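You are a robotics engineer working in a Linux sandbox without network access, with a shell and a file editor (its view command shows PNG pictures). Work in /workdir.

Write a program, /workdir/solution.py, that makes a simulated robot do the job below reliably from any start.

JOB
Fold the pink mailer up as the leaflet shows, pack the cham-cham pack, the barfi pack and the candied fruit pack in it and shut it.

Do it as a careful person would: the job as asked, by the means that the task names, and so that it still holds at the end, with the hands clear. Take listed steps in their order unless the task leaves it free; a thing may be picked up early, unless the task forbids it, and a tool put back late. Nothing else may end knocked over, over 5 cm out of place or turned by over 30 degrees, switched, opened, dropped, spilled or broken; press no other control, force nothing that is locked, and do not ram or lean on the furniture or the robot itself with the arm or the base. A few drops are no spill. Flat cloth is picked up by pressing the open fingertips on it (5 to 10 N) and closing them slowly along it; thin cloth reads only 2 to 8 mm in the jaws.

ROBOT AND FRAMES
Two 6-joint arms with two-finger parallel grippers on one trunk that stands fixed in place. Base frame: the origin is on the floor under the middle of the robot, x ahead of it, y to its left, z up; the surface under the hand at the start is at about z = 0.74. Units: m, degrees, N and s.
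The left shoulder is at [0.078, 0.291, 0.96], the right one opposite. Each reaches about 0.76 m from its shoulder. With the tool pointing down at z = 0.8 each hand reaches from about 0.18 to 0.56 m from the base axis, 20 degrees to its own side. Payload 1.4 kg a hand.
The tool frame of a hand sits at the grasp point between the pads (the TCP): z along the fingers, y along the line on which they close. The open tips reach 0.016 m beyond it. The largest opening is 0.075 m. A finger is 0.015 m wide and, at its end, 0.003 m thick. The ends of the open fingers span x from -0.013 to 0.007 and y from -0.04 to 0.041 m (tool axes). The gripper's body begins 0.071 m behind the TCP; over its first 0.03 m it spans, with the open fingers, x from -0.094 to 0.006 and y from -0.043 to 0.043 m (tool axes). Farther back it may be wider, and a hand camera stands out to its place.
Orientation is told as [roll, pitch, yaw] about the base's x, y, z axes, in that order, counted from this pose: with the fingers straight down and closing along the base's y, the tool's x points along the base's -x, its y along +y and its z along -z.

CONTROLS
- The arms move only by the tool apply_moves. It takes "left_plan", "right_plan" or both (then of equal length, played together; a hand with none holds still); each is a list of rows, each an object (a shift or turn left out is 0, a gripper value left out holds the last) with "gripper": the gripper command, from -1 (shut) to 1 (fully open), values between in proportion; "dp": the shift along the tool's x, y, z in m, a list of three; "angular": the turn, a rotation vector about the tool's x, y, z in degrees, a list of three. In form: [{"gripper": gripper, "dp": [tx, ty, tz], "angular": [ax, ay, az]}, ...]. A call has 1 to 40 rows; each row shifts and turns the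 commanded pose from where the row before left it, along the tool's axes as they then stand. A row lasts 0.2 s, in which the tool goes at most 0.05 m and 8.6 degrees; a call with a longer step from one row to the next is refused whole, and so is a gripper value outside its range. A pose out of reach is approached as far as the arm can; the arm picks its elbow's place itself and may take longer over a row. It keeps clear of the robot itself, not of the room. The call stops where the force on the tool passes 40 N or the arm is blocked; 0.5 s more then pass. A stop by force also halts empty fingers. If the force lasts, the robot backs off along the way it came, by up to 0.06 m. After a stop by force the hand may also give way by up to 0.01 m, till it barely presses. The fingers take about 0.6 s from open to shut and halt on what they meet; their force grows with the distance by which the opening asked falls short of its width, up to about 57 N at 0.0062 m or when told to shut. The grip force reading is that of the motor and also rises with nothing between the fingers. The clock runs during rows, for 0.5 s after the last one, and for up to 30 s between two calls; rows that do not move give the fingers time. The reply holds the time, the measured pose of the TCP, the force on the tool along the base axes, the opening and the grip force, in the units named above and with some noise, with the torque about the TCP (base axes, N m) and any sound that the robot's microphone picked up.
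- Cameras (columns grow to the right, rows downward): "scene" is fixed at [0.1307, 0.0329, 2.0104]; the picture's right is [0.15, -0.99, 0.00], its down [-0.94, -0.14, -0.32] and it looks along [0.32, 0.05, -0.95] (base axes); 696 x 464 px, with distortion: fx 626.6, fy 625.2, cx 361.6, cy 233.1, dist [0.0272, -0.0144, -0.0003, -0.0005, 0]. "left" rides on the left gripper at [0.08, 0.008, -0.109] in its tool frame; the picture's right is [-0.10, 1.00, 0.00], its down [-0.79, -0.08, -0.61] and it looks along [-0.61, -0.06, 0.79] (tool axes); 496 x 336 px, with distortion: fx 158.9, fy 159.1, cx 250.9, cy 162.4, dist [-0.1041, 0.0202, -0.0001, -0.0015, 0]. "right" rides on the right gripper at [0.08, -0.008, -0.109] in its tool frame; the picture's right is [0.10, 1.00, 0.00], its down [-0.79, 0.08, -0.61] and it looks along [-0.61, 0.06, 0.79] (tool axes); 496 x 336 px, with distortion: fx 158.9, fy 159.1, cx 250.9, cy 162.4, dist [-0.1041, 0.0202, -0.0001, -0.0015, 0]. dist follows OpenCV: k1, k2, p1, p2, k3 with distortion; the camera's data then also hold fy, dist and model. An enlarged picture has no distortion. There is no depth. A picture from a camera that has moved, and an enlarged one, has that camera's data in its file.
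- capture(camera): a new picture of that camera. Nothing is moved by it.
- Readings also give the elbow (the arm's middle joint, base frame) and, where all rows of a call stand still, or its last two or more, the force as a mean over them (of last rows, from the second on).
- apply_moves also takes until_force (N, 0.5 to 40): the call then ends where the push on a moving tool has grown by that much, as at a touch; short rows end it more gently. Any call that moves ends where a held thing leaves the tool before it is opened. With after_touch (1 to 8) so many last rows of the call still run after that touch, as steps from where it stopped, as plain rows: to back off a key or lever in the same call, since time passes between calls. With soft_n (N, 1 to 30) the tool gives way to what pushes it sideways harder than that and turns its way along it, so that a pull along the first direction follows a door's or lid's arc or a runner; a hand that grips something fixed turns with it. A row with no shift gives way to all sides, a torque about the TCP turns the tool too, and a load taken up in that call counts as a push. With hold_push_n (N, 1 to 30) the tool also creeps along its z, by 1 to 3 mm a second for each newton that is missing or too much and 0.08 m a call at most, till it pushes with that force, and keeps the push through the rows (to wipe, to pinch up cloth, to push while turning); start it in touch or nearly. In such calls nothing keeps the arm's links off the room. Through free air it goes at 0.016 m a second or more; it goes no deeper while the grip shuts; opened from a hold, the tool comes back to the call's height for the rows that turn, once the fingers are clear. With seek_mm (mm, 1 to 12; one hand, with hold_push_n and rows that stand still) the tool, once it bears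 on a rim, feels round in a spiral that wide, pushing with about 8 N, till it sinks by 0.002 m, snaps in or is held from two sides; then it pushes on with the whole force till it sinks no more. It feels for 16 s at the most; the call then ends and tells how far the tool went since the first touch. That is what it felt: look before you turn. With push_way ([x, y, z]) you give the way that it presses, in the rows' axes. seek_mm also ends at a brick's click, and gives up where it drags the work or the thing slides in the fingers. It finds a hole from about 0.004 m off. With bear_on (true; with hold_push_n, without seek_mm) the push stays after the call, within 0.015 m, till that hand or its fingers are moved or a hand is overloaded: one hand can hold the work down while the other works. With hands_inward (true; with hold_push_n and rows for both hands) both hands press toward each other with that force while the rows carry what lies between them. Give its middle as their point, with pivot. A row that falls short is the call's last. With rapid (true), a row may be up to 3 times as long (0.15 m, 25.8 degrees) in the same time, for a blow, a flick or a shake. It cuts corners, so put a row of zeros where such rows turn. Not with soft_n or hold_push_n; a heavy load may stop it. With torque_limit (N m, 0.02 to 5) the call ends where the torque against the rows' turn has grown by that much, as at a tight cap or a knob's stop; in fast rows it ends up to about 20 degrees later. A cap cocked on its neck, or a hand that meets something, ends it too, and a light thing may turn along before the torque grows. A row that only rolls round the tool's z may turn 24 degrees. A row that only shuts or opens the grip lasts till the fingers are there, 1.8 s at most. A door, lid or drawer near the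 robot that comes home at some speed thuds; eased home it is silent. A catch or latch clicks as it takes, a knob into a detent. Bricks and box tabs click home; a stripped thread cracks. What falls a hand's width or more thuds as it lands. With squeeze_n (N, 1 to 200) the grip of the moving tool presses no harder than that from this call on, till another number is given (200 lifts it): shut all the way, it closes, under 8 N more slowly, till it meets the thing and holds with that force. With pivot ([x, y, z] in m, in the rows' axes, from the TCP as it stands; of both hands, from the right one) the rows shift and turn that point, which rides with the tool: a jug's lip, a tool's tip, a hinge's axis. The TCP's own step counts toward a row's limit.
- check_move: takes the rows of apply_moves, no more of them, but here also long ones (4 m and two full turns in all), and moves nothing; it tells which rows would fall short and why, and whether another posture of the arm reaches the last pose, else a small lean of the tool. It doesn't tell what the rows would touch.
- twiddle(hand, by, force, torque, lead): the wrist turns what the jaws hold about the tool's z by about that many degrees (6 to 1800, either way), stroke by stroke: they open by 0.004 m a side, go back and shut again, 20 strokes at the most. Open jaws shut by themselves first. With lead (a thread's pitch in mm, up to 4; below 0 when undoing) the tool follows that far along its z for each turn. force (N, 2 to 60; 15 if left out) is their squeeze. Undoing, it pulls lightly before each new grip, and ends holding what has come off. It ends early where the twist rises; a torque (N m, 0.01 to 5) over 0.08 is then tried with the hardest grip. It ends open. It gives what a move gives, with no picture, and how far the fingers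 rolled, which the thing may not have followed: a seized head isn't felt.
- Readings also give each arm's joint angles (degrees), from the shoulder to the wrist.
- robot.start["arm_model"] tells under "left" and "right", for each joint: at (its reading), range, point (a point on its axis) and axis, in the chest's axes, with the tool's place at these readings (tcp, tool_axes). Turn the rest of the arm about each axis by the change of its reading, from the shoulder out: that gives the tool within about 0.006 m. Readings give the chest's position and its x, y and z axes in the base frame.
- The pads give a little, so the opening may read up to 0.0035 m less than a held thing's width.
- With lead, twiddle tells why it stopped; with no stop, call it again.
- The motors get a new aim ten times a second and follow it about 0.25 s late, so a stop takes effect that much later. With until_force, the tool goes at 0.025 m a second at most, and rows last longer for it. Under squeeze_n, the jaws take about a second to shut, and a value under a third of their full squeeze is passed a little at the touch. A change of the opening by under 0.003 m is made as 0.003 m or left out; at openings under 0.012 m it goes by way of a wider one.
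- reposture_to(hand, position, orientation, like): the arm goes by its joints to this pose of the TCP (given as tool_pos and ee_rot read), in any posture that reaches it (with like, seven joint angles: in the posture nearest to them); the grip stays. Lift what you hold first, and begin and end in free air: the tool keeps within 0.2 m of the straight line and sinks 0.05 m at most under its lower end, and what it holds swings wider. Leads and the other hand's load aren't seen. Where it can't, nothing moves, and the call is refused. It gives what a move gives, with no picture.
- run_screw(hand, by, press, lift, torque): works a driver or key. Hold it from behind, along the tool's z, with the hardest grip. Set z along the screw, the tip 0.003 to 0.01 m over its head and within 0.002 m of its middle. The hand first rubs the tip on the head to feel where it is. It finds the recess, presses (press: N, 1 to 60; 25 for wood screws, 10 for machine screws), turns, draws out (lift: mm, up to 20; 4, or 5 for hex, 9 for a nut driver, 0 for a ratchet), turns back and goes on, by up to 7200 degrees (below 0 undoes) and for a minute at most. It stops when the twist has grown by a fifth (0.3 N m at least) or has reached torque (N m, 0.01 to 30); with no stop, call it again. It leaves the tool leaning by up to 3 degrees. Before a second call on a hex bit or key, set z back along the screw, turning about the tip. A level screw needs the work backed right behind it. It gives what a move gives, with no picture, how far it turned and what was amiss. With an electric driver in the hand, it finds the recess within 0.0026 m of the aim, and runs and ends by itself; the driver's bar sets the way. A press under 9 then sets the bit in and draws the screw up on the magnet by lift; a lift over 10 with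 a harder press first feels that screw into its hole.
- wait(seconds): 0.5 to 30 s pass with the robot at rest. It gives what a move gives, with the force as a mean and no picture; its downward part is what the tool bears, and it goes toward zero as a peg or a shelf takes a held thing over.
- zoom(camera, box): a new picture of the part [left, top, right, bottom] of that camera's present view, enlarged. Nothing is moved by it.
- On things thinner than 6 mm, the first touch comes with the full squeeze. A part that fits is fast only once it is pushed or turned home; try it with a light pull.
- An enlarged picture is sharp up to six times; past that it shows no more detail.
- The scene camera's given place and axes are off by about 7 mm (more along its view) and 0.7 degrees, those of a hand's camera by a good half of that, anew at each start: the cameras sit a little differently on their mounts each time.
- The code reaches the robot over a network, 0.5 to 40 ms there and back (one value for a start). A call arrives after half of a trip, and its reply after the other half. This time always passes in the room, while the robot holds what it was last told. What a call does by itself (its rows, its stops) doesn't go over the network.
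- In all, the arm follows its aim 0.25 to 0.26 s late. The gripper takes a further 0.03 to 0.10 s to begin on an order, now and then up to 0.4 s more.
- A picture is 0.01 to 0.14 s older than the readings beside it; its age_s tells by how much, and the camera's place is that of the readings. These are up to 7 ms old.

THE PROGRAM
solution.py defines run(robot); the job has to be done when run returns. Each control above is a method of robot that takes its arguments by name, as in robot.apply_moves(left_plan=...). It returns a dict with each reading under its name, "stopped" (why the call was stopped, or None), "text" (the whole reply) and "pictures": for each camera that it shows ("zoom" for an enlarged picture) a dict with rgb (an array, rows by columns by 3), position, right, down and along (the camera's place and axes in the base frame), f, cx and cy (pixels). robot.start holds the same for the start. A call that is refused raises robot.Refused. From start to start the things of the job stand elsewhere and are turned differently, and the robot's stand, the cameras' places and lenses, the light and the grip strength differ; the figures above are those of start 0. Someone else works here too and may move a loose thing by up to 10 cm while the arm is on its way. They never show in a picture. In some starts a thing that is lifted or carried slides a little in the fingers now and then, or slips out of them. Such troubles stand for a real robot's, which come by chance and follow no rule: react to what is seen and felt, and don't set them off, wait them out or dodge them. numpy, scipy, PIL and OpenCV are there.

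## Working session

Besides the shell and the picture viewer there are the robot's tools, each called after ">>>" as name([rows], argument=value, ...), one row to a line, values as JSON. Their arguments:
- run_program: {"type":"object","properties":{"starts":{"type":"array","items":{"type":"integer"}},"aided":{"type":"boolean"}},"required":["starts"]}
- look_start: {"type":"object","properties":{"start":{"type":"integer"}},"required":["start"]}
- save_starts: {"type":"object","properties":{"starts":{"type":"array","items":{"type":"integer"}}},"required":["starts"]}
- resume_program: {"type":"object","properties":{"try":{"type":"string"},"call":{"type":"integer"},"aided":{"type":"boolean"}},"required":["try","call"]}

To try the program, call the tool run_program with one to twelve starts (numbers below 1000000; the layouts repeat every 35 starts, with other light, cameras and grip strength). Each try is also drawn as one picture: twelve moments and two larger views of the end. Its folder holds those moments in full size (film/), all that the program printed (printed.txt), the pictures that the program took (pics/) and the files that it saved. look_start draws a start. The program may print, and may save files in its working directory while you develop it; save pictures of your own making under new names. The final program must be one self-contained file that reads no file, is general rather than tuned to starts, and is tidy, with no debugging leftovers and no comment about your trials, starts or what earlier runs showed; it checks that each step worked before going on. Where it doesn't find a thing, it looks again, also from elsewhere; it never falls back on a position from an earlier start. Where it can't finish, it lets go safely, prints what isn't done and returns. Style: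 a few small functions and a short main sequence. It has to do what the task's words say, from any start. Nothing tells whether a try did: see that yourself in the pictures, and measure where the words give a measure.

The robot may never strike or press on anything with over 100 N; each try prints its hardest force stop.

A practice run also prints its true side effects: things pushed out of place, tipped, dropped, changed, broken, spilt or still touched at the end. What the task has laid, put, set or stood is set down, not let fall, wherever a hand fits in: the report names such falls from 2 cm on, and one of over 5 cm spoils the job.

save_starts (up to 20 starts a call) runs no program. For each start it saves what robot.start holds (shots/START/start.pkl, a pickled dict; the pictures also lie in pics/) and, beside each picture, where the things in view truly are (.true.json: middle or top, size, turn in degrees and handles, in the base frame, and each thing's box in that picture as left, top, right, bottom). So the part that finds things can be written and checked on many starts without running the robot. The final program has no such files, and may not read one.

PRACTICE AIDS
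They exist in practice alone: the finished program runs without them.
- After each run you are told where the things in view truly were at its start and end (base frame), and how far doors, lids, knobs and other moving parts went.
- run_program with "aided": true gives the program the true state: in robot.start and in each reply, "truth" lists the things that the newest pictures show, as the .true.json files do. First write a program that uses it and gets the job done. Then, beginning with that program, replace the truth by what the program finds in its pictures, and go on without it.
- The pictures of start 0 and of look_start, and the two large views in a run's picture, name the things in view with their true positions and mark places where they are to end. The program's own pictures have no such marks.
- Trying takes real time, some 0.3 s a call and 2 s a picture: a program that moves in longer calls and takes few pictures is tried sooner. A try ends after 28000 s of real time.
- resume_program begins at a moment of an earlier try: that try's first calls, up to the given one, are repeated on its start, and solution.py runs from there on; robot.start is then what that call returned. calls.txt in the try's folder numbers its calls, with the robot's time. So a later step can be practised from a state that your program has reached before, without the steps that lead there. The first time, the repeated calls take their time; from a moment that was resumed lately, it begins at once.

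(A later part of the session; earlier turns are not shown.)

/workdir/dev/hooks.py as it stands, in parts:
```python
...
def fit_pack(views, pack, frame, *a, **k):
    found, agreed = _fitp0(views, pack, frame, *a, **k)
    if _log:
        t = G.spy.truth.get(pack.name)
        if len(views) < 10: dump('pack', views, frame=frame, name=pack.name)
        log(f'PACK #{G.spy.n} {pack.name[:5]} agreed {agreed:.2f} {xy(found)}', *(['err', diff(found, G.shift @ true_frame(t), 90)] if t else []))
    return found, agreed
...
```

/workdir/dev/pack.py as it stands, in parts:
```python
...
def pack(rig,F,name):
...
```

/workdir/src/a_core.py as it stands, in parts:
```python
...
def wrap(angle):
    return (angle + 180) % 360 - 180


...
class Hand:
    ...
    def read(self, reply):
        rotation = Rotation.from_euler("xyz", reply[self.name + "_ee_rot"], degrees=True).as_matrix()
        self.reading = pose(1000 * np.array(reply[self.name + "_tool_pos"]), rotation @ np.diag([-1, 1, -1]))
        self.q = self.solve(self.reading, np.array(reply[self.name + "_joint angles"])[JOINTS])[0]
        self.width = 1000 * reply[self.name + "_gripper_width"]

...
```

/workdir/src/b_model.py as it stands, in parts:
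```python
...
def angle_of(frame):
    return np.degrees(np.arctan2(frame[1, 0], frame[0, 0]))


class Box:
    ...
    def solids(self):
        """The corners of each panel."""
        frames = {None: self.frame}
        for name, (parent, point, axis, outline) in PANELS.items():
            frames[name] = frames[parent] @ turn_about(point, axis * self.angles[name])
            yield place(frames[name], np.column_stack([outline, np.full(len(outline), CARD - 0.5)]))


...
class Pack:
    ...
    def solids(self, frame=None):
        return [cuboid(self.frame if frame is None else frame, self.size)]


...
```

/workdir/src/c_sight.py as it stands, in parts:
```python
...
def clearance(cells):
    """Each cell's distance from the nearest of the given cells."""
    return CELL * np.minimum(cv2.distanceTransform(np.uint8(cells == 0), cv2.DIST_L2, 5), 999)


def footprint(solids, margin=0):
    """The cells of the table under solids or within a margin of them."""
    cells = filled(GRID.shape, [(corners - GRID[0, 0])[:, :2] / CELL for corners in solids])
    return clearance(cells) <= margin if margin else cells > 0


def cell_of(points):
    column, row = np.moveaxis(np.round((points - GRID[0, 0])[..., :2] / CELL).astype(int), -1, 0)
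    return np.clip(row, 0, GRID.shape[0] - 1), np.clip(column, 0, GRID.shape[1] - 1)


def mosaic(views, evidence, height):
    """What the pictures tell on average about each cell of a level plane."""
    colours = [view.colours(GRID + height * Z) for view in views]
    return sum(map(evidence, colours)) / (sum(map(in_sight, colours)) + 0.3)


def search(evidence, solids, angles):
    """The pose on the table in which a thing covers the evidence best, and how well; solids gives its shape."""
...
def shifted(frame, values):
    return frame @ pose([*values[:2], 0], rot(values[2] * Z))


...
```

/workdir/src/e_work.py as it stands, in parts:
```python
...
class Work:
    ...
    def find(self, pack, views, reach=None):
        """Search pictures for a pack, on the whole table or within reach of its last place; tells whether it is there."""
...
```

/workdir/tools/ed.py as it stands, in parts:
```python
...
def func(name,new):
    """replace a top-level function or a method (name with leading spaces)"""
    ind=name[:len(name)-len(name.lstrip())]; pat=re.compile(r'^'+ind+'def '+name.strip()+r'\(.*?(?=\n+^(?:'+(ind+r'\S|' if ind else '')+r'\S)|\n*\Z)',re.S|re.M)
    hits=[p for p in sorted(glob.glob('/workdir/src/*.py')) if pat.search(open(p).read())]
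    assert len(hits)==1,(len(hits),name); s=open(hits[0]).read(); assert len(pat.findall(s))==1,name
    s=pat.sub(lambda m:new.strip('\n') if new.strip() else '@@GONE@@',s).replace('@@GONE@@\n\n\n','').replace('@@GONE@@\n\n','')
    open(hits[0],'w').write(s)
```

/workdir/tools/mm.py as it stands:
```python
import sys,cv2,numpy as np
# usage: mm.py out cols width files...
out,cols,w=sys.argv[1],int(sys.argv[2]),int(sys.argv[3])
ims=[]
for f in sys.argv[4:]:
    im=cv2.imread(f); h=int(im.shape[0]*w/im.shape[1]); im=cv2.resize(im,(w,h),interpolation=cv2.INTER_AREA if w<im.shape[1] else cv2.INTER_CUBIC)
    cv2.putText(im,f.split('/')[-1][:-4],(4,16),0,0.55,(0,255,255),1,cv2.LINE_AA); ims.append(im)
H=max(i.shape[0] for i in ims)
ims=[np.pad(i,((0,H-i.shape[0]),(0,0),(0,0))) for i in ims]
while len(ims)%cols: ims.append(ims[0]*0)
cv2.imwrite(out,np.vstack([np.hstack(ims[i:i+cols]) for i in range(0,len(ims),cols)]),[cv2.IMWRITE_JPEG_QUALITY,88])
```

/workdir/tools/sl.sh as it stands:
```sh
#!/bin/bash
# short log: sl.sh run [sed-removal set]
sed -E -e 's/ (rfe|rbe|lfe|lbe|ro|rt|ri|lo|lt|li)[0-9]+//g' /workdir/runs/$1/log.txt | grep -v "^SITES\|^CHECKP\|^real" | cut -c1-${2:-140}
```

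>>> resume_program(try="076_start53", call=317, aided=true)

```text
start 53: the program ran to its end; ended at 721 s after 7 calls; force stops 0; side effects: none; picture: runs/078_start53/film.png
truly, at the start (base frame, m): pink mailer middle [0.44, -0.031, 0.741], turned -71.0 degrees; cham-cham pack middle [0.493, -0.274, 0.752], turned -10.0 degrees; pink mailer inside top [0.444, -0.029, 0.743], turned -71.0 degrees; barfi pack middle [0.422, 0.214, 0.75], turned 179.0 degrees; candied fruit pack middle [0.451, -0.352, 0.75], turned 160.0 degrees; pink mailer left front ear middle [0.331, 0.045, 0.741], turned to -0.0 degrees (shut 90.0, open 0.0); steel leg sleeve middle [0.372, -0.477, 0.773], turned -90.0 degrees; steel leg sleeve middle [0.372, -0.532, 0.773], turned -90.0 degrees; steel leg sleeve middle [0.372, -0.587, 0.773], turned -90.0 degrees; brass pillar sleeve middle [0.424, -0.477, 0.789], turned -90.0 degrees; brass pillar sleeve middle [0.424, -0.532, 0.789], turned -90.0 degrees; pink mailer left wall top middle [0.392, 0.111, 0.741], turned to -0.0 degrees (shut 90.0, open 0.0); pink mailer left inner wall middle [0.382, 0.141, 0.741], turned to -0.0 degrees (shut 90.0, open 0.0); pink mailer left outer wall middle [0.402, 0.081, 0.741], turned to -0.0 degrees (shut 90.0, open 0.0); brass pillar sleeve middle [0.424, -0.587, 0.789], turned -90.0 degrees; pink mailer front wall middle [0.364, -0.057, 0.741], turned to 0.0 degrees (shut 90.0, open 0.0)
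truly, at the end (base frame, m): pink mailer middle [0.465, -0.001, 0.741], turned -89.0 degrees; barfi pack middle [0.473, 0.031, 0.777], turned 90.0 degrees; candied fruit pack middle [0.474, -0.046, 0.777], turned 2.0 degrees; pink mailer lid middle [0.466, -0.001, 0.797], turned to 91.5 degrees (shut 90.0, open 0.0); pink mailer right wall top middle [0.467, -0.086, 0.799], turned to 91.3 degrees (shut 90.0, open 0.0); pink mailer front wall middle [0.414, -0.001, 0.77], turned to 89.3 degrees (shut 90.0, open 0.0); pink mailer tuck flap middle [0.417, -0.001, 0.769], turned to 88.0 degrees (shut 90.0, open 0.0); pink mailer right lid wing middle [0.468, -0.077, 0.776], turned to 92.7 degrees (shut 90.0, open 0.0); pink mailer right inner wall middle [0.467, -0.082, 0.771], turned to 87.9 degrees (shut 90.0, open 0.0); pink mailer right outer wall middle [0.467, -0.089, 0.771], turned to 89.5 degrees (shut 90.0, open 0.0); pink mailer back wall middle [0.516, 0.0, 0.771], turned to 91.2 degrees (shut 90.0, open 0.0); pink mailer left wall top middle [0.464, 0.085, 0.799], turned to 93.5 degrees (shut 90.0, open 0.0); pink mailer left lid wing middle [0.465, 0.076, 0.776], turned to 91.2 degrees (shut 90.0, open 0.0); pink mailer left inner wall middle [0.464, 0.081, 0.771], turned to 85.8 degrees (shut 90.0, open 0.0); pink mailer left outer wall middle [0.464, 0.088, 0.771], turned to 89.5 degrees (shut 90.0, open 0.0); mailer leaflet middle [0.815, -0.039, 0.877], turned -100.0 degrees
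truly, parts that move: pink mailer left front ear turns from 90 (shut) to 0 (open) degrees: -0 at the start, -0 to -0 on the way, -0 at the end; pink mailer left wall top turns from 90 (shut) to 0 (open) degrees: -0 at the start, -0 to 93.6 on the way, 93.5 at the end; pink mailer left inner wall turns from 90 (shut) to 0 (open) degrees: -0 at the start, -0 to 85.8 on the way, 85.8 at the end; pink mailer left outer wall turns from 90 (shut) to 0 (open) degrees: -0 at the start, -0 to 89.5 on the way, 89.5 at the end; pink mailer front wall turns from 90 (shut) to 0 (open) degrees: 0 at the start, 0 to 89.7 on the way, 89.3 at the end; pink mailer right lid wing turns from 90 (shut) to 0 (open) degrees: 92.7 at the start, 92.7 to 92.7 on the way, 92.7 at the end; pink mailer tuck flap turns from 90 (shut) to 0 (open) degrees: 53.9 at the start, 53.9 to 113.8 on the way, 88 at the end; pink mailer left lid wing turns from 90 (shut) to 0 (open) degrees: 91.2 at the start, 91.2 to 91.2 on the way, 91.2 at the end
```

```bash
cd /workdir && tools/sl.sh 078_start53 170
```

```text
TRY tuck_in
#318 t705 tuck_in:1712 r[11 44 236] e[0 -2 -3] r0 w48.3 | [463 -11 y-89] F90 B90 L2 T54 rw93 lw91
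#319 t707 tuck_in:1713 r[6 49 208] e[-4 1 9] r1 w48.3 | [463 -11 y-89] F90 B90 L2 T54 rw93 lw91
#320 t710 tuck_in:1714 r[14 14 133] e[3 -11 -6] r3 w48.6 | [463 -11 y-89] F90 B91 L12 T114 rw93 lw91
  STOP 321 stopped in row 14 (right hand): the held thing left the tool; the commanded pose is now th | [465 -10 y-89] F89 B91 L70 T106 rw93 lw91
#322 t715 tuck_in:1715 r[14 -32 74] e[-2 -3 3] r1 w41.6 | [471 -6 y-89] F90 B90 L72 T105 rw93 lw91
#323 t719 tuck_in:1719 r[18 -27 67] e[3 1 1] r1 w47.3 | [461 -9 y-91] F89 B91 L92 T88 rw93 lw91
#324 t721 tuck_in:1721 r[16 -28 122] e[1 0 -4] r1 w47.5 | [461 -9 y-91] F89 B91 L92 T88 rw93 lw91
END 720.9 [461 -9 y-91] F89 B91 L92 T88 rw93 lw91  chamin[ 3. 13. 15.]y-177 barfin[-32.   8.  37.]y-179 candin[45.  8. 37.]y93
```

```bash
cd /workdir && for d in runs/068_* runs/069_* runs/072_* runs/076_*; do awk -v d=${d#runs/} '/TRY raise_back/{f=1;n=0} f&&/take_card/{n++; if(n==5){match($0,/l\[[^]]*\] e\[[^]]*\]/); p=substr($0,RSTART,RLENGTH); match($0,/ F[0-9]+ B[0-9]+/); a=substr($0,RSTART,RLENGTH); match($0,/lfe[0-9]+ lbe[0-9]+/); a=a" "substr($0,RSTART,RLENGTH)} if(n==6){match($0,/w[0-9.]+/); w=substr($0,RSTART,RLENGTH); match($0,/ F[0-9]+ B[0-9]+/); b=substr($0,RSTART,RLENGTH); match($0,/lfe[0-9]+ lbe[0-9]+/); print d,p,a,"->",w,b,substr($0,RSTART,RLENGTH); f=0}}' $d/log.txt; done
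```

```text
068_start0 l[-89 16 16] e[0 0 -2]  F84 B88 lfe91 lbe88 -> w2.2  F84 B88 lfe88 lbe87
068_start1 l[-85 7 16] e[0 -3 -2]  F85 B87 lfe92 lbe90 -> w2.2  F85 B87 lfe93 lbe93
068_start10 l[-89 11 18] e[-1 0 0]  F84 B88 lfe92 lbe88 -> w2.1  F84 B88 lfe88 lbe88
068_start19 l[-85 10 17] e[-1 -2 -1]  F84 B87 lfe92 lbe90 -> w2.2  F84 B87 lfe90 lbe90
068_start21 l[-86 10 17] e[0 -2 -1]  F84 B87 lfe92 lbe90 -> w2.1  F84 B87 lfe90 lbe90
068_start27 l[-85 9 17] e[0 -3 -1]  F84 B87 lfe92 lbe90 -> w2.1  F84 B87 lfe90 lbe90
068_start28 l[-87 15 16] e[-1 -3 -2]  F84 B88 lfe91 lbe88 -> w2.1  F84 B88 lfe88 lbe88
068_start31 l[-87 15 18] e[0 -2 0]  F84 B87 lfe91 lbe88 -> w2.0  F84 B87 lfe88 lbe88
068_start7 l[-89 12 15] e[-2 -2 -3]  F83 B86 lfe93 lbe89 -> w2.1  F83 B86 lfe87 lbe87
068_start9 l[-87 10 17] e[-1 -1 -1]  F83 B87 lfe93 lbe90 -> w2.0  F83 B87 lfe89 lbe89
069_start0 l[-90 15 17] e[-1 -3 -1]  F83 B86 lfe91 lbe88 -> w2.2  F83 B86 lfe85 lbe86
069_start10 l[-90 12 16] e[-2 -2 -2]  F83 B87 lfe92 lbe88 -> w2.1  F83 B87 lfe87 lbe88
069_start11 l[-87 11 15] e[-2 -1 -3]  F82 B87 lfe92 lbe90 -> w2.2  F82 B87 lfe90 lbe90
069_start12 l[-87 9 17] e[-1 -2 -1]  F84 B88 lfe93 lbe90 -> w2.1  F84 B88 lfe89 lbe89
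069_start15 l[-87 9 16] e[-1 -3 -2]  F84 B87 lfe92 lbe90 -> w2.2  F84 B87 lfe91 lbe91
069_start27 l[-85 11 16] e[0 -3 -2]  F85 B87 lfe92 lbe90 -> w2.1  F85 B88 lfe89 lbe89
069_start28 l[-89 15 17] e[-2 -4 -1]  F84 B87 lfe91 lbe88 -> w2.2  F84 B88 lfe87 lbe88
069_start29 l[-89 22 17] e[-2 -2 -1]  F83 B87 lfe92 lbe88 -> w2.2  F83 B87 lfe85 lbe86
069_start3 l[-88 10 17] e[-3 -2 -1]  F84 B87 lfe93 lbe90 -> w2.0  F84 B87 lfe89 lbe89
069_start32 l[-86 6 17] e[-1 -2 -1]  F84 B86 lfe92 lbe90 -> w2.1  F84 B86 lfe90 lbe90
069_start7 l[-87 10 15] e[-1 -2 -3]  F84 B87 lfe93 lbe89 -> w2.1  F84 B87 lfe88 lbe89
072_start0 l[-90 14 16] e[-3 -2 -2]  F83 B87 lfe91 lbe88 -> w2.2  F83 B87 lfe87 lbe87
072_start13 l[-87 9 18] e[-2 -3 0]  F84 B88 lfe92 lbe89 -> w2.2  F84 B88 lfe89 lbe89
072_start37 l[-89 13 14] e[-1 -3 -4]  F84 B87 lfe91 lbe88 -> w2.2  F84 B87 lfe87 lbe88
072_start40 l[-88 8 16] e[-1 -2 -2]  F84 B87 lfe92 lbe90 -> w2.2  F84 B87 lfe90 lbe90
072_start41 l[-90 13 17] e[-2 -3 -1]  F84 B86 lfe92 lbe88 -> w2.0  F84 B86 lfe87 lbe87
072_start43 l[-88 13 18] e[-2 -1 0]  F84 B88 lfe92 lbe91 -> w2.1  F84 B88 lfe89 lbe90
072_start49 l[-87 11 16] e[-1 -3 -2]  F84 B87 lfe92 lbe90 -> w2.2  F84 B87 lfe88 lbe89
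072_start51 l[-89 18 17] e[-1 -3 -1]  F83 B87 lfe91 lbe88 -> w2.2  F83 B87 lfe85 lbe86
072_start52 l[-86 9 17] e[-1 -2 -1]  F84 B87 lfe92 lbe90 -> w2.4  F84 B87 lfe91 lbe91
072_start53 l[-89 12 15] e[-3 -2 -3]  F84 B88 lfe92 lbe90 -> w2.2  F84 B88 lfe87 lbe88
076_start20 l[-87 14 16] e[-3 -3 -2]  F84 B86 lfe92 lbe90 -> w2.2  F84 B87 lfe88 lbe89
076_start22 l[-86 12 16] e[-2 -1 -2]  F84 B87 lfe92 lbe90 -> w2.0  F84 B87 lfe90 lbe90
076_start23 l[-86 10 16] e[-1 -2 -2]  F84 B87 lfe91 lbe90 -> w2.1  F84 B88 lfe90 lbe90
076_start24 l[-90 21 17] e[0 -3 -1]  F84 B85 lfe91 lbe88 -> w2.2  F84 B86 lfe83 lbe84
076_start25 l[-86 12 17] e[-1 -2 -1]  F85 B86 lfe92 lbe90 -> w2.3  F85 B86 lfe89 lbe89
076_start26 l[-87 11 15] e[-3 -1 -3]  F82 B87 lfe92 lbe90 -> w2.0  F82 B87 lfe89 lbe89
076_start30 l[-88 13 16] e[-2 -2 -2]  F83 B87 lfe90 lbe90 -> w2.1  F83 B87 lfe89 lbe89
076_start33 l[-89 15 15] e[-2 -4 -3]  F84 B86 lfe91 lbe88 -> w2.0  F84 B86 lfe86 lbe87
076_start39 l[-86 11 17] e[-1 -1 -1]  F84 B86 lfe92 lbe90 -> w2.2  F84 B86 lfe90 lbe90
076_start52 l[-87 12 16] e[-1 -2 -2]  F84 B86 lfe92 lbe90 -> w2.2  F84 B86 lfe89 lbe89
076_start53 l[-86 6 16] e[-1 -4 -2]  F84 B88 lfe92 lbe90 -> w2.2  F84 B88 lfe90 lbe91
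076_start55 l[-87 11 16] e[-2 -3 -2]  F84 B87 lfe92 lbe89 -> w2.2  F84 B88 lfe90 lbe90
```

```bash
cd /workdir && awk '/CHECKPOINT fold_right_side/{f=1} f' runs/076_start22/log.txt | sed -E 's/ (rw|lw|L|T)-?[0-9]+//g; s/cpu.*//' | cut -c1-190 | head -42
```

```text
CHECKPOINT fold_right_side call 186 t 422.9 
TRY raise_back
#187 t428 raise_back:1472 l[-86 74 68] e[-1 -2 -2] r0 w36.0 | [392 1 y-90] F85 rfe92 rbe98 lfe92 lbe97
#188 t429 take_card:986 l[-85 75 28] e[0 -1 -2] r0 w36.0 | [392 1 y-90] F85 rfe92 rbe98 lfe92 lbe97
#189 t431 take_card:987 l[-85 74 26] e[0 -3 -4] r1 w2.0 | [391 2 y-91] F85 rfe92 rbe98 lfe92 lbe90
#190 t434 raise_back:1475 l[-85 50 36] e[-2 -4 -2] r1 w2.0 | [387 3 y-91] F85 B44 rfe92 rbe98 lfe92 lbe90
#191 t438 raise_back:1477 r[84 45 89] e[-1 -3 -1] r0 w36.0 | [387 3 y-91] F85 B44 rfe92 rbe98 lfe92 lbe91
#192 t440 take_card:986 r[87 53 45] e[2 -2 -1] r0 w36.0 | [386 3 y-91] F85 B44 rfe92 rbe98 lfe92 lbe91
#193 t441 take_card:987 r[87 53 44] e[2 -1 -2] r0 w2.0 | [386 3 y-91] F85 B44 rfe92 rbe90 lfe92 lbe91
#194 t443 raise_back:1479 l[-88 52 36] e[-4 -5 -3] r1 w2.0 r[86 54 44] e[0 -4 -2] r1 w2.0 | [396 1 y-90] F85 B44 rfe92 rbe91 lfe92 lbe90
#195 t444 raise_back:1481 l[-86 56 37] e[-2 -1 -1] r0 w36.0 r[86 54 44] e[0 -4 -2] r1 w2.0 | [396 1 y-90] F85 B44 rfe92 rbe90 lfe92 lbe90
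#196 t445 raise_back:1482 l[-81 30 68] e[3 1 2] r1 w36.0 | [396 1 y-90] F85 B44 rfe92 rbe90 lfe92 lbe90
#197 t447 raise_back:1483 l[-139 -3 118] e[0 4 3] r1 w36.0 | [396 1 y-90] F85 B44 rfe92 rbe90 lfe92 lbe90
#198 t450 raise_back:1484 r[86 23 33] e[-1 -4 1] r1 w2.0 | [397 2 y-90] F85 B87 rfe92 rbe90 lfe92 lbe90
#199 t452 raise_back:1487 l[-85 -27 57] e[-1 -3 -2] r1 w36.0 | [397 2 y-90] F84 B87 rfe92 rbe90 lfe92 lbe90
#200 t453 take_card:986 l[-86 12 16] e[-2 -1 -2] r0 w36.0 | [397 2 y-90] F84 B87 rfe92 rbe90 lfe92 lbe90
#201 t455 take_card:987 l[-87 13 17] e[-2 0 -1] r0 w2.0 | [397 1 y-90] F84 B87 rfe92 rbe90 lfe90 lbe90
#202 t456 raise_back:1489 r[85 25 33] e[-1 -3 1] r0 w24.9 | [397 1 y-91] F84 B87 rfe92 rbe90 lfe90 lbe90
#203 t458 raise_back:1490 r[83 -11 67] e[-3 -1 2] r1 w24.9 | [397 1 y-91] F84 B87 rfe92 rbe90 lfe90 lbe90
#204 t460 look:899 r[215 -32 190] e[1 -2 0] r0 w0.0 | [397 0 y-91] F84 B87 rfe92 rbe90 lfe90 lbe90
LOOK #205 agreed 0.96 [399 -1 y-91] moved [ 2.  -1.5 -0.6] err [0.8 1.9 0. ] B88/87 
TRY roll_side 1 [411 86 y-180]
#206 t463 roll_side:1517 r[214 -10 89] e[0 -2 1] r1 w0.0 | [397 0 y-91] F84 B87 rfe92 rbe90 lfe90 lbe90
#207 t464 roll_side:1518 l[-92 21 22] e[1 3 4] r1 w2.0 r[219 -39 36] e[0 -2 -2] r0 w0.0 | [402 -6 y-84] t4 F84 B62 rfe92 rbe90 lfe77 lbe83 lo4
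#208 t466 roll_side:1519 r[209 -38 6] e[13 0 -6] r3 w0.0 | [405 -1 y-84] t4 F84 B62 rfe92 rbe90 ro-1 lfe78 lbe83 lo4
#209 t467 roll_side:1520 l[-84 17 20] e[-4 7 2] r3 w2.0 r[205 -39 16] e[-1 -8 -2] r1 w0.0 | [406 5 y-87] F83 B63 rfe92 rbe90 ro8 rt5 ri5 lfe88 lbe89 lo1
#210 t470 roll_side:1521 r[92 -18 105] e[-4 -2 1] r1 w0.0 | [402 7 y-89] F83 B63 rfe92 rbe90 ro82 rt14 ri6 lfe91 lbe91 lo1
#211 t473 roll_side:1522 r[80 -9 90] e[-13 -3 5] r3 w53.9 | [397 10 y-92] F83 B63 rfe99 rbe95 ro91 rt39 ri11 lfe95 lbe93 lo1
#212 t475 roll_side:1524 r[78 -9 56] e[-6 -3 1] r1 w64.4 | [397 10 y-92] F83 B63 rfe92 rbe96 ro91 rt66 ri34 lfe95 lbe93 lo1
  STOP 213 stopped in row 13 (right hand): the held thing left the tool; the commanded pose is now the measured one
#213 t479 roll_side:1529 r[79 -6 24] e[-11 4 8] r3 w23.5 | [399 5 y-91] F83 B63 rfe89 rbe89 ro89 rt55 ri106 lfe92 lbe92 lo1
#214 t480 roll_side:1531 r[80 -5 24] e[-7 3 2] r2 w23.2 | [397 0 y-91] F83 B63 rfe89 rbe89 ro89 rt54 ri108 lfe92 lbe91 lo1
#215 t482 roll_side:1532 r[86 -6 23] e[-1 3 1] r0 w8.1 | [397 0 y-91] F83 B63 rfe90 rbe90 ro90 rt55 ri124 lfe92 lbe91 lo1
#216 t483 stroke_down:1544 r[82 -5 25] e[-3 5 2] r1 w19.4 | [398 -2 y-90] F83 B63 rfe90 rbe89 ro90 rt43 ri121 lfe90 lbe90 lo1
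#217 t484 stroke_down:1545 r[81 -6 25] e[-3 4 1] r1 w19.4 | [398 -2 y-90] F83 B63 rfe90 rbe89 ro90 rt43 ri121 lfe90 lbe90
#218 t486 stroke_down:1546 r[81 -6 25] e[-4 4 1] r1 w20.3 | [398 -2 y-90] t1 F83 B63 rfe90 rbe89 ro90 rt43 ri120 lfe90 lbe90
#219 t489 stroke_down:1547 r[80 -5 18] e[-5 5 11] r2 w21.7 | [398 -2 y-90] F83 B63 rfe90 rbe89 ro90 rt44 ri120 lfe90 lbe90
#220 t490 stroke_down:1544 r[80 -4 18] e[-5 6 11] r2 w21.7 | [398 -2 y-90] F83 B63 rfe90 rbe89 ro90 rt44 ri120 lfe90 lbe90
#221 t492 stroke_down:1545 r[79 -4 24] e[-3 5 -1] r1 w22.6 | [397 -4 y-91] t1 F83 B63 rfe90 rbe89 ro90 rt43 ri120 lfe90 lbe91 lo1
#222 t494 stroke_down:1546 r[79 -4 24] e[-3 5 -1] r1 w22.6 | [397 -4 y-91] t1 F83 B63 rfe90 rbe89 ro90 rt43 ri120 lfe90 lbe91 lo1
#223 t497 stroke_down:1547 r[80 -4 16] e[-3 3 9] r1 w22.6 | [396 -4 y-91] F83 B63 rfe90 rbe89 ro90 rt44 ri120 lfe90 lbe90 lo1
#224 t498 stroke_down:1544 r[80 -4 16] e[-3 3 9] r1 w22.6 | [396 -4 y-91] F83 B63 rfe90 rbe89 ro90 rt44 ri120 lfe90 lbe90 lo1
```

```bash
cd /workdir && for d in runs/069_* runs/072_* runs/076_*; do awk -v d=${d#runs/} '/CHECKPOINT fold_right_side/{f=1;n=0} f&&/roll_side:/{n++; if(n==1||n==2||n==4){match($0,/l\[[^]]*\] e\[[^]]*\]/); p=substr($0,RSTART,RLENGTH); match($0,/\| \[.* B[0-9]+/); o=o" "(RSTART?p:"")" "substr($0,RSTART+2,RLENGTH-2)} if(n==4){print d,o; f=0}}' $d/log.txt; done | cut -c1-200; python3 tools/mm.py /tmp/a.png 3 520 runs/076_start22/film/0[5-9]* runs/076_start22/film/10*; ls runs/076_start22/film
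```

```text
069_start0   [398 22 y-88] t1 F82 B86 l[-90 15 19] e[0 -1 1] [400 23 y-87] t8 F82 B86 l[-88 14 15] e[-2 -4 -3] [399 24 y-87] F82 B86
069_start10   [401 23 y-89] t1 F83 B87 l[-89 13 18] e[-2 0 0] [402 26 y-88] t7 F83 B87 l[-85 11 15] e[-1 -4 -3] [400 27 y-88] F83 B87
069_start11   [399 -1 y-89] F82 B87 l[-88 13 18] e[-2 0 -1] [398 2 y-89] t7 F82 B87 l[-84 11 15] e[-3 -3 -3] [397 4 y-89] F82 B87
069_start12   [401 -1 y-90] F84 B88 l[-88 9 18] e[0 -1 -1] [400 0 y-90] t7 F84 B88 l[-84 7 15] e[-2 -3 -3] [400 4 y-90] F84 B87
069_start15   [399 -3 y-91] F84 B87 l[-89 10 18] e[-1 -1 0] [398 -2 y-91] t7 F84 B87 l[-86 7 16] e[-2 -3 -2] [398 0 y-91] F84 B87
069_start27   [400 -1 y-90] F84 B88 l[-88 13 18] e[0 0 0] [399 -0 y-90] t8 F84 B88 l[-84 11 16] e[-1 -3 -2] [398 2 y-90] F84 B87
069_start28   [398 73 y-89] F84 B87 l[-90 15 18] e[-1 -1 1] [400 75 y-88] t7 F84 B87 l[-88 14 17] e[-3 -3 -1] [399 76 y-87] F84 B87
069_start29   [395 26 y-87] F83 B87 l[-89 22 18] e[-1 0 1] [397 28 y-86] t7 F83 B87 l[-87 20 16] e[-2 -2 -2] [397 29 y-85] F83 B87
069_start3   [400 -2 y-89] F84 B87 l[-87 12 19] e[-1 0 1] [400 0 y-89] t7 F84 B87 l[-85 11 17] e[-1 -3 -1] [399 1 y-89] F84 B87
069_start32   [401 -1 y-90] t1 F84 B86 l[-87 7 19] e[0 -1 0] [401 -0 y-90] t8 F84 B86 l[-83 4 15] e[-2 -4 -3] [401 3 y-89] F84 B86
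069_start7   [398 -1 y-90] F84 B87 l[-87 10 16] e[0 -1 -2] [398 1 y-90] t7 F84 B87 l[-85 7 15] e[-2 -3 -3] [399 3 y-89] F83 B87
072_start0   [400 22 y-88] F81 B87 l[-90 16 19] e[-2 1 1] [402 24 y-87] t7 F81 B86 l[-88 14 16] e[-3 -1 -2] [400 25 y-87] F81 B87
072_start13   [402 35 y-90] F84 B88 l[-87 9 19] e[-1 0 1] [404 37 y-89] t7 F84 B88 l[-84 6 17] e[-1 -3 -1] [404 38 y-89] F84 B88
072_start37   [397 23 y-88] F83 B87 l[-89 13 15] e[-1 -3 -3] [398 25 y-88] t7 F83 B86 l[-86 11 14] e[-3 -4 -4] [398 27 y-88] F83 B86
072_start40   [401 -0 y-90] F84 B87 l[-88 8 17] e[-1 -1 -1] [400 2 y-90] t7 F84 B87 l[-85 6 15] e[-1 -4 -3] [399 3 y-90] F84 B87
072_start41   [399 25 y-89] t1 F83 B86 l[-90 15 19] e[0 1 2] [401 27 y-87] t7 F83 B86 l[-87 13 16] e[-1 -2 -2] [400 29 y-87] F83 B86
072_start43   [398 -2 y-90] F84 B88 l[-88 12 19] e[-1 0 1] [398 -1 y-90] t7 F84 B88 l[-86 11 16] e[-3 -3 -2] [398 1 y-89] F84 B88
072_start49   [398 -1 y-89] F84 B87 l[-87 13 18] e[0 -1 0] [397 1 y-89] t7 F84 B87 l[-84 11 16] e[-1 -4 -2] [396 3 y-89] F84 B87
072_start51   [398 29 y-87] F82 B87 l[-91 19 18] e[-1 -1 1] [399 30 y-86] t7 F82 B86 l[-88 18 16] e[-3 -3 -2] [399 33 y-86] F82 B87
072_start52   [400 -5 y-90] F84 B87 l[-88 9 19] e[0 0 1] [400 -3 y-91] t7 F84 B87 l[-86 7 16] e[-2 -2 -2] [400 -2 y-91] F84 B87
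072_start53   [402 -0 y-88] F83 B88 l[-89 14 18] e[-1 0 1] [403 2 y-88] t7 F83 B86 l[-87 11 15] e[-4 -4 -3] [402 4 y-87] F83 B88
076_start20   [399 1 y-90] F84 B86 l[-89 14 20] e[-2 0 2] [398 2 y-90] t7 F84 B85 l[-86 11 16] e[-3 -4 -2] [398 4 y-90] F84 B86
076_start22   [397 0 y-91] F84 B87 l[-92 21 22] e[1 3 4] [402 -6 y-84] t4 F84 B62 l[-84 17 20] e[-4 7 2] [406 5 y-87] F83 B63
076_start23   [401 -1 y-90] F84 B87 l[-89 10 18] e[-1 0 0] [401 0 y-90] t7 F84 B87 l[-87 8 15] e[-2 -4 -3] [401 1 y-89] F84 B87
076_start24   [397 78 y-86] t2 F82 B85 l[-91 22 19] e[-1 0 1] [400 80 y-84] t8 F82 B85 l[-89 21 14] e[-5 -5 -4] [397 83 y-83] F82 B86
076_start25   [400 -1 y-89] F85 B86 l[-89 13 19] e[0 0 1] [398 -1 y-89] t7 F85 B86 l[-86 11 17] e[-1 -2 -1] [398 1 y-89] F85 B87
076_start26   [401 -1 y-90] F82 B87 l[-87 11 17] e[-1 -1 -2] [400 1 y-90] t7 F82 B87 l[-85 9 15] e[-3 -2 -3] [400 3 y-91] F82 B87
076_start30   [397 -2 y-89] F83 B87 l[-88 14 19] e[-1 0 1] [398 -1 y-89] t7 F83 B86 l[-86 12 16] e[-2 -2 -2] [398 0 y-89] F83 B87
076_start33   [396 19 y-87] t1 F84 B86 l[-88 14 18] e[0 -3 0] [397 21 y-87] t7 F84 B85 l[-86 12 14] e[-2 -6 -4] [395 22 y-87] F84 B86
076_start39   [398 1 y-90] F84 B86 l[-87 11 18] e[0 1 0] [398 2 y-90] t7 F84 B87 l[-85 8 15] e[-2 -1 -3] [400 3 y-90] F84 B87
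076_start52   [398 -2 y-89] t1 F84 B86 l[-89 13 18] e[-1 0 0] [398 0 y-88] t7 F84 B86 l[-87 10 14] e[-3 -4 -4] [397 1 y-88] F84 B87
076_start53   [402 -0 y-90] F84 B88 l[-88 7 17] e[-1 -2 -1] [402 1 y-90] t7 F84 B88 l[-84 5 15] e[-2 -3 -3] [402 4 y-91] F84 B88
076_start55   [402 -3 y-90] F84 B87 l[-88 11 18] e[-2 -1 0] [402 -1 y-90] t7 F84 B88 l[-85 8 15] e[-3 -4 -3] [401 1 y-90] F84 B87
00_0s.png
01_26s.png
02_57s.png
03_90s.png
04_116s.png
05_150s.png
06_190s.png
07_247s.png
08_310s.png
09_416s.png
10_516s.png
11_606s.png
```

```bash
cd /workdir && awk '/CHECKPOINT fold_left_side/{f=1} f' runs/076_start20/log.txt | sed -E 's/ (rw|lw|L|T|rfe|rbe|ro|rt|ri)-?[0-9]+//g; s/cpu.*//' | cut -c1-170 | head -32; cat tools/rs.py; python3 tools/rs.py '076_*'
```

```text
CHECKPOINT fold_left_side call 192 t 430.8 
#193 t436 fold_left_side:1605 r[86 -36 72] e[0 -1 1] r0 w36.1 | [399 2 y-89] F88 B87 lfe89 lbe89 lo1
#194 t437 fold_left_side:1606 r[86 11 16] e[1 -2 -2] r0 w36.1 | [399 2 y-89] F88 B87 lfe89 lbe89 lo1
#195 t439 fold_left_side:1607 r[88 12 18] e[-1 0 0] r0 w8.6 | [399 5 y-88] F88 B87 lfe89 lbe89 lo1
TRY roll_side -1 [413 -84 y-179]
#196 t441 roll_side:1517 l[-213 -8 90] e[-3 0 2] r1 w0.0 | [399 5 y-88] F88 B87 lfe89 lbe89 lo1
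#197 t443 roll_side:1518 r[88 13 18] e[0 -1 0] r1 w8.6 l[-229 -6 38] e[-3 0 0] r0 w0.0 | [397 2 y-88] t7 F88 B87 lfe89 lbe89
#198 t444 roll_side:1519 l[-202 -6 11] e[-3 1 -1] r1 w0.0 | [398 1 y-88] t7 F88 B87 lfe89 lbe89
#199 t445 roll_side:1520 r[85 10 16] e[2 -4 -2] r1 w8.6 l[-196 -7 22] e[7 -1 5] r2 w0.0 | [397 -0 y-88] F88 B87 lfe89 lbe89 lo13 lt8 li7
#200 t449 roll_side:1521 l[-87 -5 106] e[4 1 2] r1 w0.0 | [397 -0 y-88] F88 B87 lfe89 lbe89 lo88 lt7 li6
#201 t452 roll_side:1522 l[-78 -10 85] e[6 -4 0] r2 w53.9 | [397 -0 y-88] F88 B87 lfe90 lbe90 lo76 lt23 li2
#202 t453 roll_side:1524 l[-84 -17 45] e[-10 -11 -10] r4 w63.6 | [397 -0 y-88] F88 B87 lfe90 lbe90 lo62 lt20 li1
#203 t456 roll_side:1529 l[-109 -15 32] e[-23 -8 16] r7 w38.1 | [397 -1 y-89] F88 B87 lfe81 lbe90 lo52 lt47 li-2
  STOP 204 stopped in row 2 (left hand): the held thing left the tool; the commanded pose is now the measured one
#204 t458 roll_side:1531 l[-100 -17 45] e[-12 -4 22] r4 w25.3 | [401 -1 y-90] F88 B87 lfe86 lbe90 lo70 lt22
#205 t460 roll_side:1532 l[-89 -15 46] e[3 5 24] r2 w5.1 | [405 -6 y-92] F85 B87 lfe90 lbe90 lo90 lt8 li-4
FAILED roll_side Failed the side is not rolled over its ears
#206 t461 release:951 l[-87 -15 47] e[1 0 1] r1 w25.1 | [405 -5 y-92] F86 B87 lfe90 lbe90 lo81 lt17 li-1
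#207 t463 release:952 l[-86 -30 141] e[2 4 2] r1 w25.1 | [403 -4 y-91] F87 B87 lfe90 lbe90 lo81 lt23 li1
#208 t464 lock_side:1559 r[85 12 18] e[1 0 0] r0 w8.6 | [400 1 y-89] F87 B87 lfe90 lbe90 lo81 lt23 li1
#209 t466 look:899 l[-215 -29 185] e[1 1 -5] r1 w0.0 | [400 2 y-89] F87 B87 lfe90 lbe90 lo81 lt23 li1
LOOK #210 agreed 0.92 [401 4 y-88] moved [-2.5  0.   0.6] err [-1.9  0.9  1.2] lo51/81 lt16/23 
TRY roll_side -1 [413 -84 y-179]
#211 t469 roll_side:1517 l[-217 -12 89] e[-1 1 1] r1 w0.0 | [400 2 y-89] F87 B87 lfe90 lbe90 lo81 lt23 li1
#212 t470 roll_side:1518 r[89 13 18] e[-1 0 1] r0 w8.6 l[-227 -6 40] e[0 0 2] r0 w0.0 | [397 4 y-88] t7 F87 B87 lfe90 lbe90 lo48 lt23 li1
#213 t472 roll_side:1519 l[-200 -7 13] e[-1 -1 1] r0 w0.0 | [397 4 y-88] t7 F88 B87 lfe90 lbe90 lo48 lt23 li1
#214 t473 roll_side:1520 r[86 10 17] e[-1 -3 -1] r1 w8.6 l[-192 -7 25] e[10 -1 8] r3 w0.0 | [397 3 y-88] t1 F88 B87 lfe90 lbe90 lo48 lt23 li1
#215 t476 roll_side:1521 l[-84 -5 110] e[5 2 5] r2 w0.0 | [397 3 y-88] t1 F88 B87 lfe90 lbe90 lo81 lt27 li2
#216 t479 roll_side:1522 l[-77 -9 86] e[6 -3 1] r1 w53.9 | [397 3 y-88] t1 F88 B87 lfe90 lbe90 lo75 lt26 li2
#217 t481 roll_side:1524 l[-86 -16 48] e[-12 -9 -7] r3 w63.8 | [397 3 y-88] F88 B87 lfe90 lbe90 lo60 lt23 li1
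#218 t484 roll_side:1529 l[-110 -16 32] e[-23 -8 16] r6 w38.3 | [398 1 y-88] F88 B87 lfe81 lbe90 lo51 lt48 li-2
  STOP 219 stopped in row 2 (left hand): the held thing left the tool; the commanded pose is now the measured one
import glob,re,sys
for f in sorted(sum((glob.glob('/workdir/runs/'+g+'/log.txt') for g in sys.argv[1:]),[])):
    L=open(f).read().split('\n'); seq=[]
    for l in L+['CHECKPOINT']:
        if 'roll_side:' in l or 'stroke_down:' in l or ('TEXT' in l and seq): seq.append(l)
        elif seq and ('CHECKPOINT' in l or 'GIVEN' in l):
            R=[x for x in seq if 'roll_side:' in x]; h=re.search(r' ([lr])\[',R[0])[1]; out=f[14:-8].replace('_start','/')+' '+h
            for x in R[4:5]+R[6:10]:
                m=re.search(h+r'\[(.*?)\] e\[(.*?)\] r(\d+) w([\d.]+)',x); a=[re.search(' '+h+k+r'(-?\d+)',x) for k in 'oti']; a=[int(k[1]) if k else 0 for k in a]
                e=[int(k) for k in m[2].split()]; e[0]*=1 if h=='r' else -1
                out+=f" | e{e[0]:3d}{e[1]:3d}{e[2]:3d} w{float(m[4]):4.1f} {a[0]:2d} {a[1]:2d} {a[2]:3d}"
            n=sum('stroke_down' in x for x in seq)//4
            print(out,'strokes',n,'click' if any('click' in x for x in seq) else '-', re.search(r' B(\d+)',R[5])[0] if len(R)>5 and ' B' in R[5] else ''); seq=[]
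076/20 r | e -2  1  2 w 0.0 87  7   6 | e -2 -3 -3 w63.8 87 90  12 | e  0  1  1 w24.9 89 93  69 | e -3  0 -2 w24.9 89 86  76 | e -1 -1  1 w 8.4 90 69 111 strokes 1 click  B87
076/20 l | e -4  1  2 w 0.0 88  7   6 | e 10-11-10 w63.6 62 20   1 | e 23 -8 16 w38.1 52 47  -2 | e 12 -4 22 w25.3 70 22   0 | e -3  5 24 w 5.1 90  8  -4 strokes 0 -  B87
076/22 r | e -4 -2  1 w 0.0 82 14   6 | e -6 -3  1 w64.4 91 66  34 | e-11  4  8 w23.5 89 55 106 | e -7  3  2 w23.2 89 54 108 | e -1  3  1 w 8.1 90 55 124 strokes 7 -  B63
076/23 r | e -4  0  1 w 0.0 87  7   6 | e -3 -3 -1 w63.9 84 88  15 | e -3  0  3 w24.0 89 91  72 | e -6  0  0 w24.0 89 91  72 | e -2  0  0 w 8.4 90 69 111 strokes 1 click  B87
076/23 l | e -3  0  1 w 0.0 88  7   6 | e -1 -3 -2 w64.2 84 92  12 | e -3 -2  3 w24.9 89 97  64 | e -5 -1 -1 w24.9 89 97  64 | e  0  0 -1 w 8.4 90 69 111 strokes 2 click  B88
076/24 r | e -4  0  1 w 0.0 87  7   6 | e -4 -1  0 w63.7 85 86  15 | e  0  0  2 w24.6 89 87  78 | e -3  1 -1 w24.0 89 86  78 | e -1 -1 -1 w 8.6 90 69 111 strokes 2 click  B86
076/24 l | e -3  0  1 w 0.0 88  7   6 | e -2 -2 -1 w63.7 81 92  13 | e  0  0  2 w24.3 89 77  89 | e -2  1  1 w24.3 89 76  87 | e  1  1  1 w 8.4 90 68 112 strokes 1 click  B87
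076/25 r | e -3  0  2 w 0.0 86  7   6 | e -4 -2 -2 w64.4 87 88  12 | e -5  1  4 w24.6 89 97  64 | e -7  1 -1 w24.6 89 97  63 | e -3 -1  0 w 8.6 90 70 110 strokes 1 click  B87
076/25 l | e -2  0  1 w 0.0 87  7   6 | e -1 -2 -3 w64.0 86 92  12 | e -3  2  2 w24.2 89 78  87 | e -2  1 -1 w23.8 89 78  87 | e  1  1 -1 w 8.6 90 69 111 strokes 1 click  B87
076/26 r | e -3  2  2 w 0.0 86  7   6 | e  0 -1 -1 w64.0 87 87  13 | e -1  2  2 w24.8 89 87  78 | e -6  3  0 w24.8 89 84  76 | e -1  1  1 w 8.5 90 70 110 strokes 1 click  B87
076/26 l | e -3  0  1 w 0.0 88  7   6 | e -3 -2 -2 w64.5 87 90  12 | e -4  1  1 w24.8 89 77  87 | e -4  2  2 w24.8 88 77  85 | e -1  3  2 w 8.3 90 69 111 strokes 1 click  B87
076/30 r | e -3 -2  2 w 0.0 87  7   6 | e -4 -4 -1 w64.3 87 88  12 | e -2  0  2 w23.9 89 91  73 | e -5  0 -1 w23.9 89 90  72 | e  0 -1  0 w 8.4 90 70 110 strokes 1 click  B87
076/30 l | e -3  1  1 w 0.0 89  7   6 | e -1 -3 -1 w64.0 80 91  15 | e -1 -2  1 w21.8 90 83  82 | e -3 -1 -3 w25.2 89 85  79 | e  1  0 -2 w 8.4 90 68 112 strokes 2 click  B88
076/33 r | e -3 -1  2 w 0.0 86  7   6 | e -1 -4 -1 w63.7 85 89  12 | e -2  0  3 w24.8 89 92  71 | e -6  0 -1 w24.8 89 92  69 | e  0  0  0 w 8.3 90 68 112 strokes 2 click  B86
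076/33 l | e -3 -2  0 w 0.0 88  7   6 | e -3 -3 -1 w65.3 88 88  12 | e -4 -2  3 w24.8 89 98  63 | e -7 -1  0 w24.8 89 98  63 | e -1 -1  1 w 8.3 90 69 111 strokes 1 click  B87
076/39 r | e -2  0  2 w 0.0 86  7   6 | e -2 -2 -2 w63.5 87 89  12 | e -2  1  3 w24.6 89 92  71 | e -5  1 -2 w24.3 89 92  70 | e  0  0 -1 w 8.4 90 69 111 strokes 1 click  B87
076/39 l | e -4  1  3 w 0.0 87  7   6 | e -1 -2 -1 w64.5 86 92  11 | e -5  0  4 w24.0 89 98  63 | e -7  1  0 w23.2 89 93  69 | e -1  1  1 w 8.4 90 69 111 strokes 1 click  B87
076/52 r | e -4 -1  1 w 0.0 88  7   6 | e -3 -4 -2 w64.1 85 90  12 | e -2 -2  1 w24.5 89 94  68 | e -5 -1 -3 w24.5 89 94  68 | e  0 -3 -3 w 8.4 90 70 111 strokes 2 click  B87
076/52 l | e -3  0  0 w 0.0 88  7   6 | e -1 -3 -3 w64.3 84 93  12 | e -1  0  2 w25.2 89 98  63 | e -4  0 -2 w25.0 89 97  64 | e  1  0 -1 w 8.4 90 69 111 strokes 1 click  B87
076/53 r | e -2  1  2 w 0.0 85  7   6 | e -3 -2  0 w64.0 86 90  12 | e -4  0  3 w24.0 89 92  71 | e -7  1  0 w24.0 89 91  71 | e -2  1  0 w 8.4 90 69 111 strokes 1 click  B88
076/53 l | e -2  0  2 w 0.0 88  7   6 | e -1 -3 -3 w63.7 86 94  12 | e -3 -1  4 w24.3 89 92  70 | e -4 -1  0 w24.3 89 92  70 | e  1 -1  1 w 8.4 90 69 111 strokes 1 click  B88
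076/55 r | e -3  0  1 w 0.0 86  7   6 | e -3 -2 -2 w63.8 87 88  12 | e -3  0  2 w24.4 89 93  70 | e -6  1 -1 w24.4 89 92  69 | e  0  1 -1 w 8.6 90 69 111 strokes 1 click  B87
076/55 l | e -2 -1  0 w 0.0 88  7   6 | e -2 -4 -3 w64.2 86 92  12 | e -2 -3  2 w25.3 89 97  64 | e -5 -2 -1 w25.1 89 96  65 | e  2 -1  0 w 8.6 90 69 111 strokes 1 click  B88
```

```bash
cd /workdir && sed -i 's/for x in R\[4:5\]+R\[6:10\]:/for x in R[4:7]+R[9:10]:/' tools/rs.py && python3 tools/rs.py '076_*' | cut -c1-100; grep CAL runs/076_start2[03]/log.txt; grep LOOK runs/076_start20/log.txt | cut -c1-100 | tail -8
```

```text
076/20 r | e -2  1  2 w 0.0 87  7   6 | e-13 -1  4 w53.7 90 45  11 | e -2 -3 -3 w63.8 87 90  12 | e 
076/20 l | e -4  1  2 w 0.0 88  7   6 | e -6 -4  0 w53.9 76 23   2 | e 10-11-10 w63.6 62 20   1 | e 
076/22 r | e -4 -2  1 w 0.0 82 14   6 | e-13 -3  5 w53.9 91 39  11 | e -6 -3  1 w64.4 91 66  34 | e 
076/23 r | e -4  0  1 w 0.0 87  7   6 | e-14 -2  4 w54.0 90 44  11 | e -3 -3 -1 w63.9 84 88  15 | e 
076/23 l | e -3  0  1 w 0.0 88  7   6 | e-12 -1  5 w54.0 90 47  11 | e -1 -3 -2 w64.2 84 92  12 | e 
076/24 r | e -4  0  1 w 0.0 87  7   6 | e-15  0  6 w53.7 91 43  11 | e -4 -1  0 w63.7 85 86  15 | e 
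076/24 l | e -3  0  1 w 0.0 88  7   6 | e-15  0  6 w53.7 90 46  12 | e -2 -2 -1 w63.7 81 92  13 | e 
076/25 r | e -3  0  2 w 0.0 86  7   6 | e-13 -1  6 w54.2 90 42  11 | e -4 -2 -2 w64.4 87 88  12 | e 
076/25 l | e -2  0  1 w 0.0 87  7   6 | e-14 -1  6 w53.8 89 48  12 | e -1 -2 -3 w64.0 86 92  12 | e 
076/26 r | e -3  2  2 w 0.0 86  7   6 | e-11  0  5 w54.0 90 42  12 | e  0 -1 -1 w64.0 87 87  13 | e 
076/26 l | e -3  0  1 w 0.0 88  7   6 | e-13 -1  4 w54.0 90 46  11 | e -3 -2 -2 w64.5 87 90  12 | e 
076/30 r | e -3 -2  2 w 0.0 87  7   6 | e-14 -4  5 w54.2 90 43  11 | e -4 -4 -1 w64.3 87 88  12 | e 
076/30 l | e -3  1  1 w 0.0 89  7   6 | e-15  0  7 w54.0 90 46  12 | e -1 -3 -1 w64.0 80 91  15 | e 
076/33 r | e -3 -1  2 w 0.0 86  7   6 | e-13 -3  4 w54.1 91 43  11 | e -1 -4 -1 w63.7 85 89  12 | e 
076/33 l | e -3 -2  0 w 0.0 88  7   6 | e-12 -1  6 w54.1 90 44  11 | e -3 -3 -1 w65.3 88 88  12 | e 
076/39 r | e -2  0  2 w 0.0 86  7   6 | e-12 -1  5 w54.0 90 43  11 | e -2 -2 -2 w63.5 87 89  12 | e 
076/39 l | e -4  1  3 w 0.0 87  7   6 | e-12  0  6 w54.3 90 44  11 | e -1 -2 -1 w64.5 86 92  11 | e 
076/52 r | e -4 -1  1 w 0.0 88  7   6 | e-14 -2  5 w54.0 90 45  11 | e -3 -4 -2 w64.1 85 90  12 | e 
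076/52 l | e -3  0  0 w 0.0 88  7   6 | e-13  0  4 w54.0 90 47  11 | e -1 -3 -3 w64.3 84 93  12 | e 
076/53 r | e -2  1  2 w 0.0 85  7   6 | e-13 -1  5 w54.0 90 44  11 | e -3 -2  0 w64.0 86 90  12 | e 
076/53 l | e -2  0  2 w 0.0 88  7   6 | e-14  0  7 w54.0 89 47  12 | e -1 -3 -3 w63.7 86 94  12 | e 
076/55 r | e -3  0  1 w 0.0 86  7   6 | e-13 -1  4 w54.1 90 44  11 | e -3 -2 -2 w63.8 87 88  12 | e 
076/55 l | e -2 -1  0 w 0.0 88  7   6 | e-12 -2  4 w53.9 90 46  11 | e -2 -4 -3 w64.2 86 92  12 | e 
runs/076_start20/log.txt:CAL [375 -47 y-81] shift [-3.1  4.7  0.5] t 36.4 [array([-0.8, -0.5,  1.1,  0.4, -0.6,  1.9]), array([-0.3, -0.4,  1. , -1.3, -3.2, -0.2])]
runs/076_start23/log.txt:CAL [436 -13 y-95] shift [-13.6   3.2  -0. ] t 36.5 [array([ 0.1, -0.1,  0.7,  3.4,  3. ,  2.8]), array([ 1.2, -0.3,  1.2,  1.3,  2.5,  0.9])]
LOOK #136 agreed 0.97 [389 2 y-88] moved [0.8 3.  1.2] err [-0.3  2.3  0.3] rfe94/92 cpu0.4  cham[ 5
LOOK #148 agreed 0.97 [392 3 y-89] moved [-1.   2.5 -1.2] err [-1.4  2.8  0.1] lfe94/92 cpu0.3  cham
LOOK #167 agreed 0.95 [402 0 y-90] moved [1. 0. 0.] err [ 0.3  3.9 -0.5] B88/86 cpu0.2  cham[ 565. -
LOOK #189 agreed 0.95 [401 1 y-88] moved [-0.8 -1.   1.5] err [0.6 1.9 0.6] B88/87 ro95/90 cpu0.4  c
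LOOK #210 agreed 0.92 [401 4 y-88] moved [-2.5  0.   0.6] err [-1.9  0.9  1.2] lo51/81 lt16/23 cpu0.
LOOK #225 agreed 0.91 [403 5 y-88] moved [-0.8  2.   0.1] err [-2.7  0.9  1.3] lo50/80 lt15/23 cpu0.
LOOK #241 agreed 0.90 [404 3 y-87] moved [1.5 1.5 0.5] err [-1.3  1.4  1.6] lo46/79 lt28/24 cpu0.4  
LOOK #246 agreed 0.94 [404 0 y-89] moved [ 2.8 -0.  -1.5] err [1.5 1.5 0. ] B88/87 lo46/50 cpu0.4  c
```

```bash
cd /workdir && cp -r src old/src_076 && cat tools/ed.py && cat > /tmp/e.py <<'E'
exec(open('/workdir/tools/ed.py').read())
func('find','''    def find(self, pack, views, reach=None):
        """Search pictures for a pack, on the whole table or within reach of its last place; tells whether it is there."""
        free = (clearance(~self.others) <= 10) & ~self.brink & (footprint(pack.solids(), reach) if reach else True)
        evidence = np.where(free, mosaic(views, pack.colour, pack.size[2] * 0.7), -1) + (0.3 * footprint(pack.solids()) if reach else 0)
        cover, fits = list(self.box.solids()) * (self.box.angles["back"] > 30), [(None, 0.4)]
        for _ in range(1 if reach else 4):
            rough = search(evidence, pack.solids, range(0, 180, 12))[0]
            evidence[footprint(pack.solids(rough), 40)] = -1
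            fits += [fit for fit in (fit_pack(views, pack, rough, colour, cover) for colour in (pack.colour, pack.shaded))
                     if free[cell_of(fit[0][:3, 3])]]
            frame, agreed = max(fits, key=itemgetter(1))
            if agreed > 0.7:
                break
        if frame is not None:
            turned = pack.frame is not None and abs(wrap(angle_of(frame) - angle_of(pack.frame))) > 90
            pack.frame = shifted(frame, [0, 0, 180 * turned])
        return frame is not None
''')
E

```

```text
import glob,re
def sub(old,new,count=1):
    hits=[p for p in sorted(glob.glob('/workdir/src/*.py')) if old in open(p).read()]
    assert len(hits)==1,(len(hits),old[:80]); s=open(hits[0]).read(); assert count==0 or s.count(old)==count,(s.count(old),old[:80])
    open(hits[0],'w').write(s.replace(old,new))
def func(name,new):
    """replace a top-level function or a method (name with leading spaces)"""
    ind=name[:len(name)-len(name.lstrip())]; pat=re.compile(r'^'+ind+'def '+name.strip()+r'\(.*?(?=\n+^(?:'+(ind+r'\S|' if ind else '')+r'\S)|\n*\Z)',re.S|re.M)
    hits=[p for p in sorted(glob.glob('/workdir/src/*.py')) if pat.search(open(p).read())]
    assert len(hits)==1,(len(hits),name); s=open(hits[0]).read(); assert len(pat.findall(s))==1,name
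    s=pat.sub(lambda m:new.strip('\n') if new.strip() else '@@GONE@@',s).replace('@@GONE@@\n\n\n','').replace('@@GONE@@\n\n','')
    open(hits[0],'w').write(s)
```

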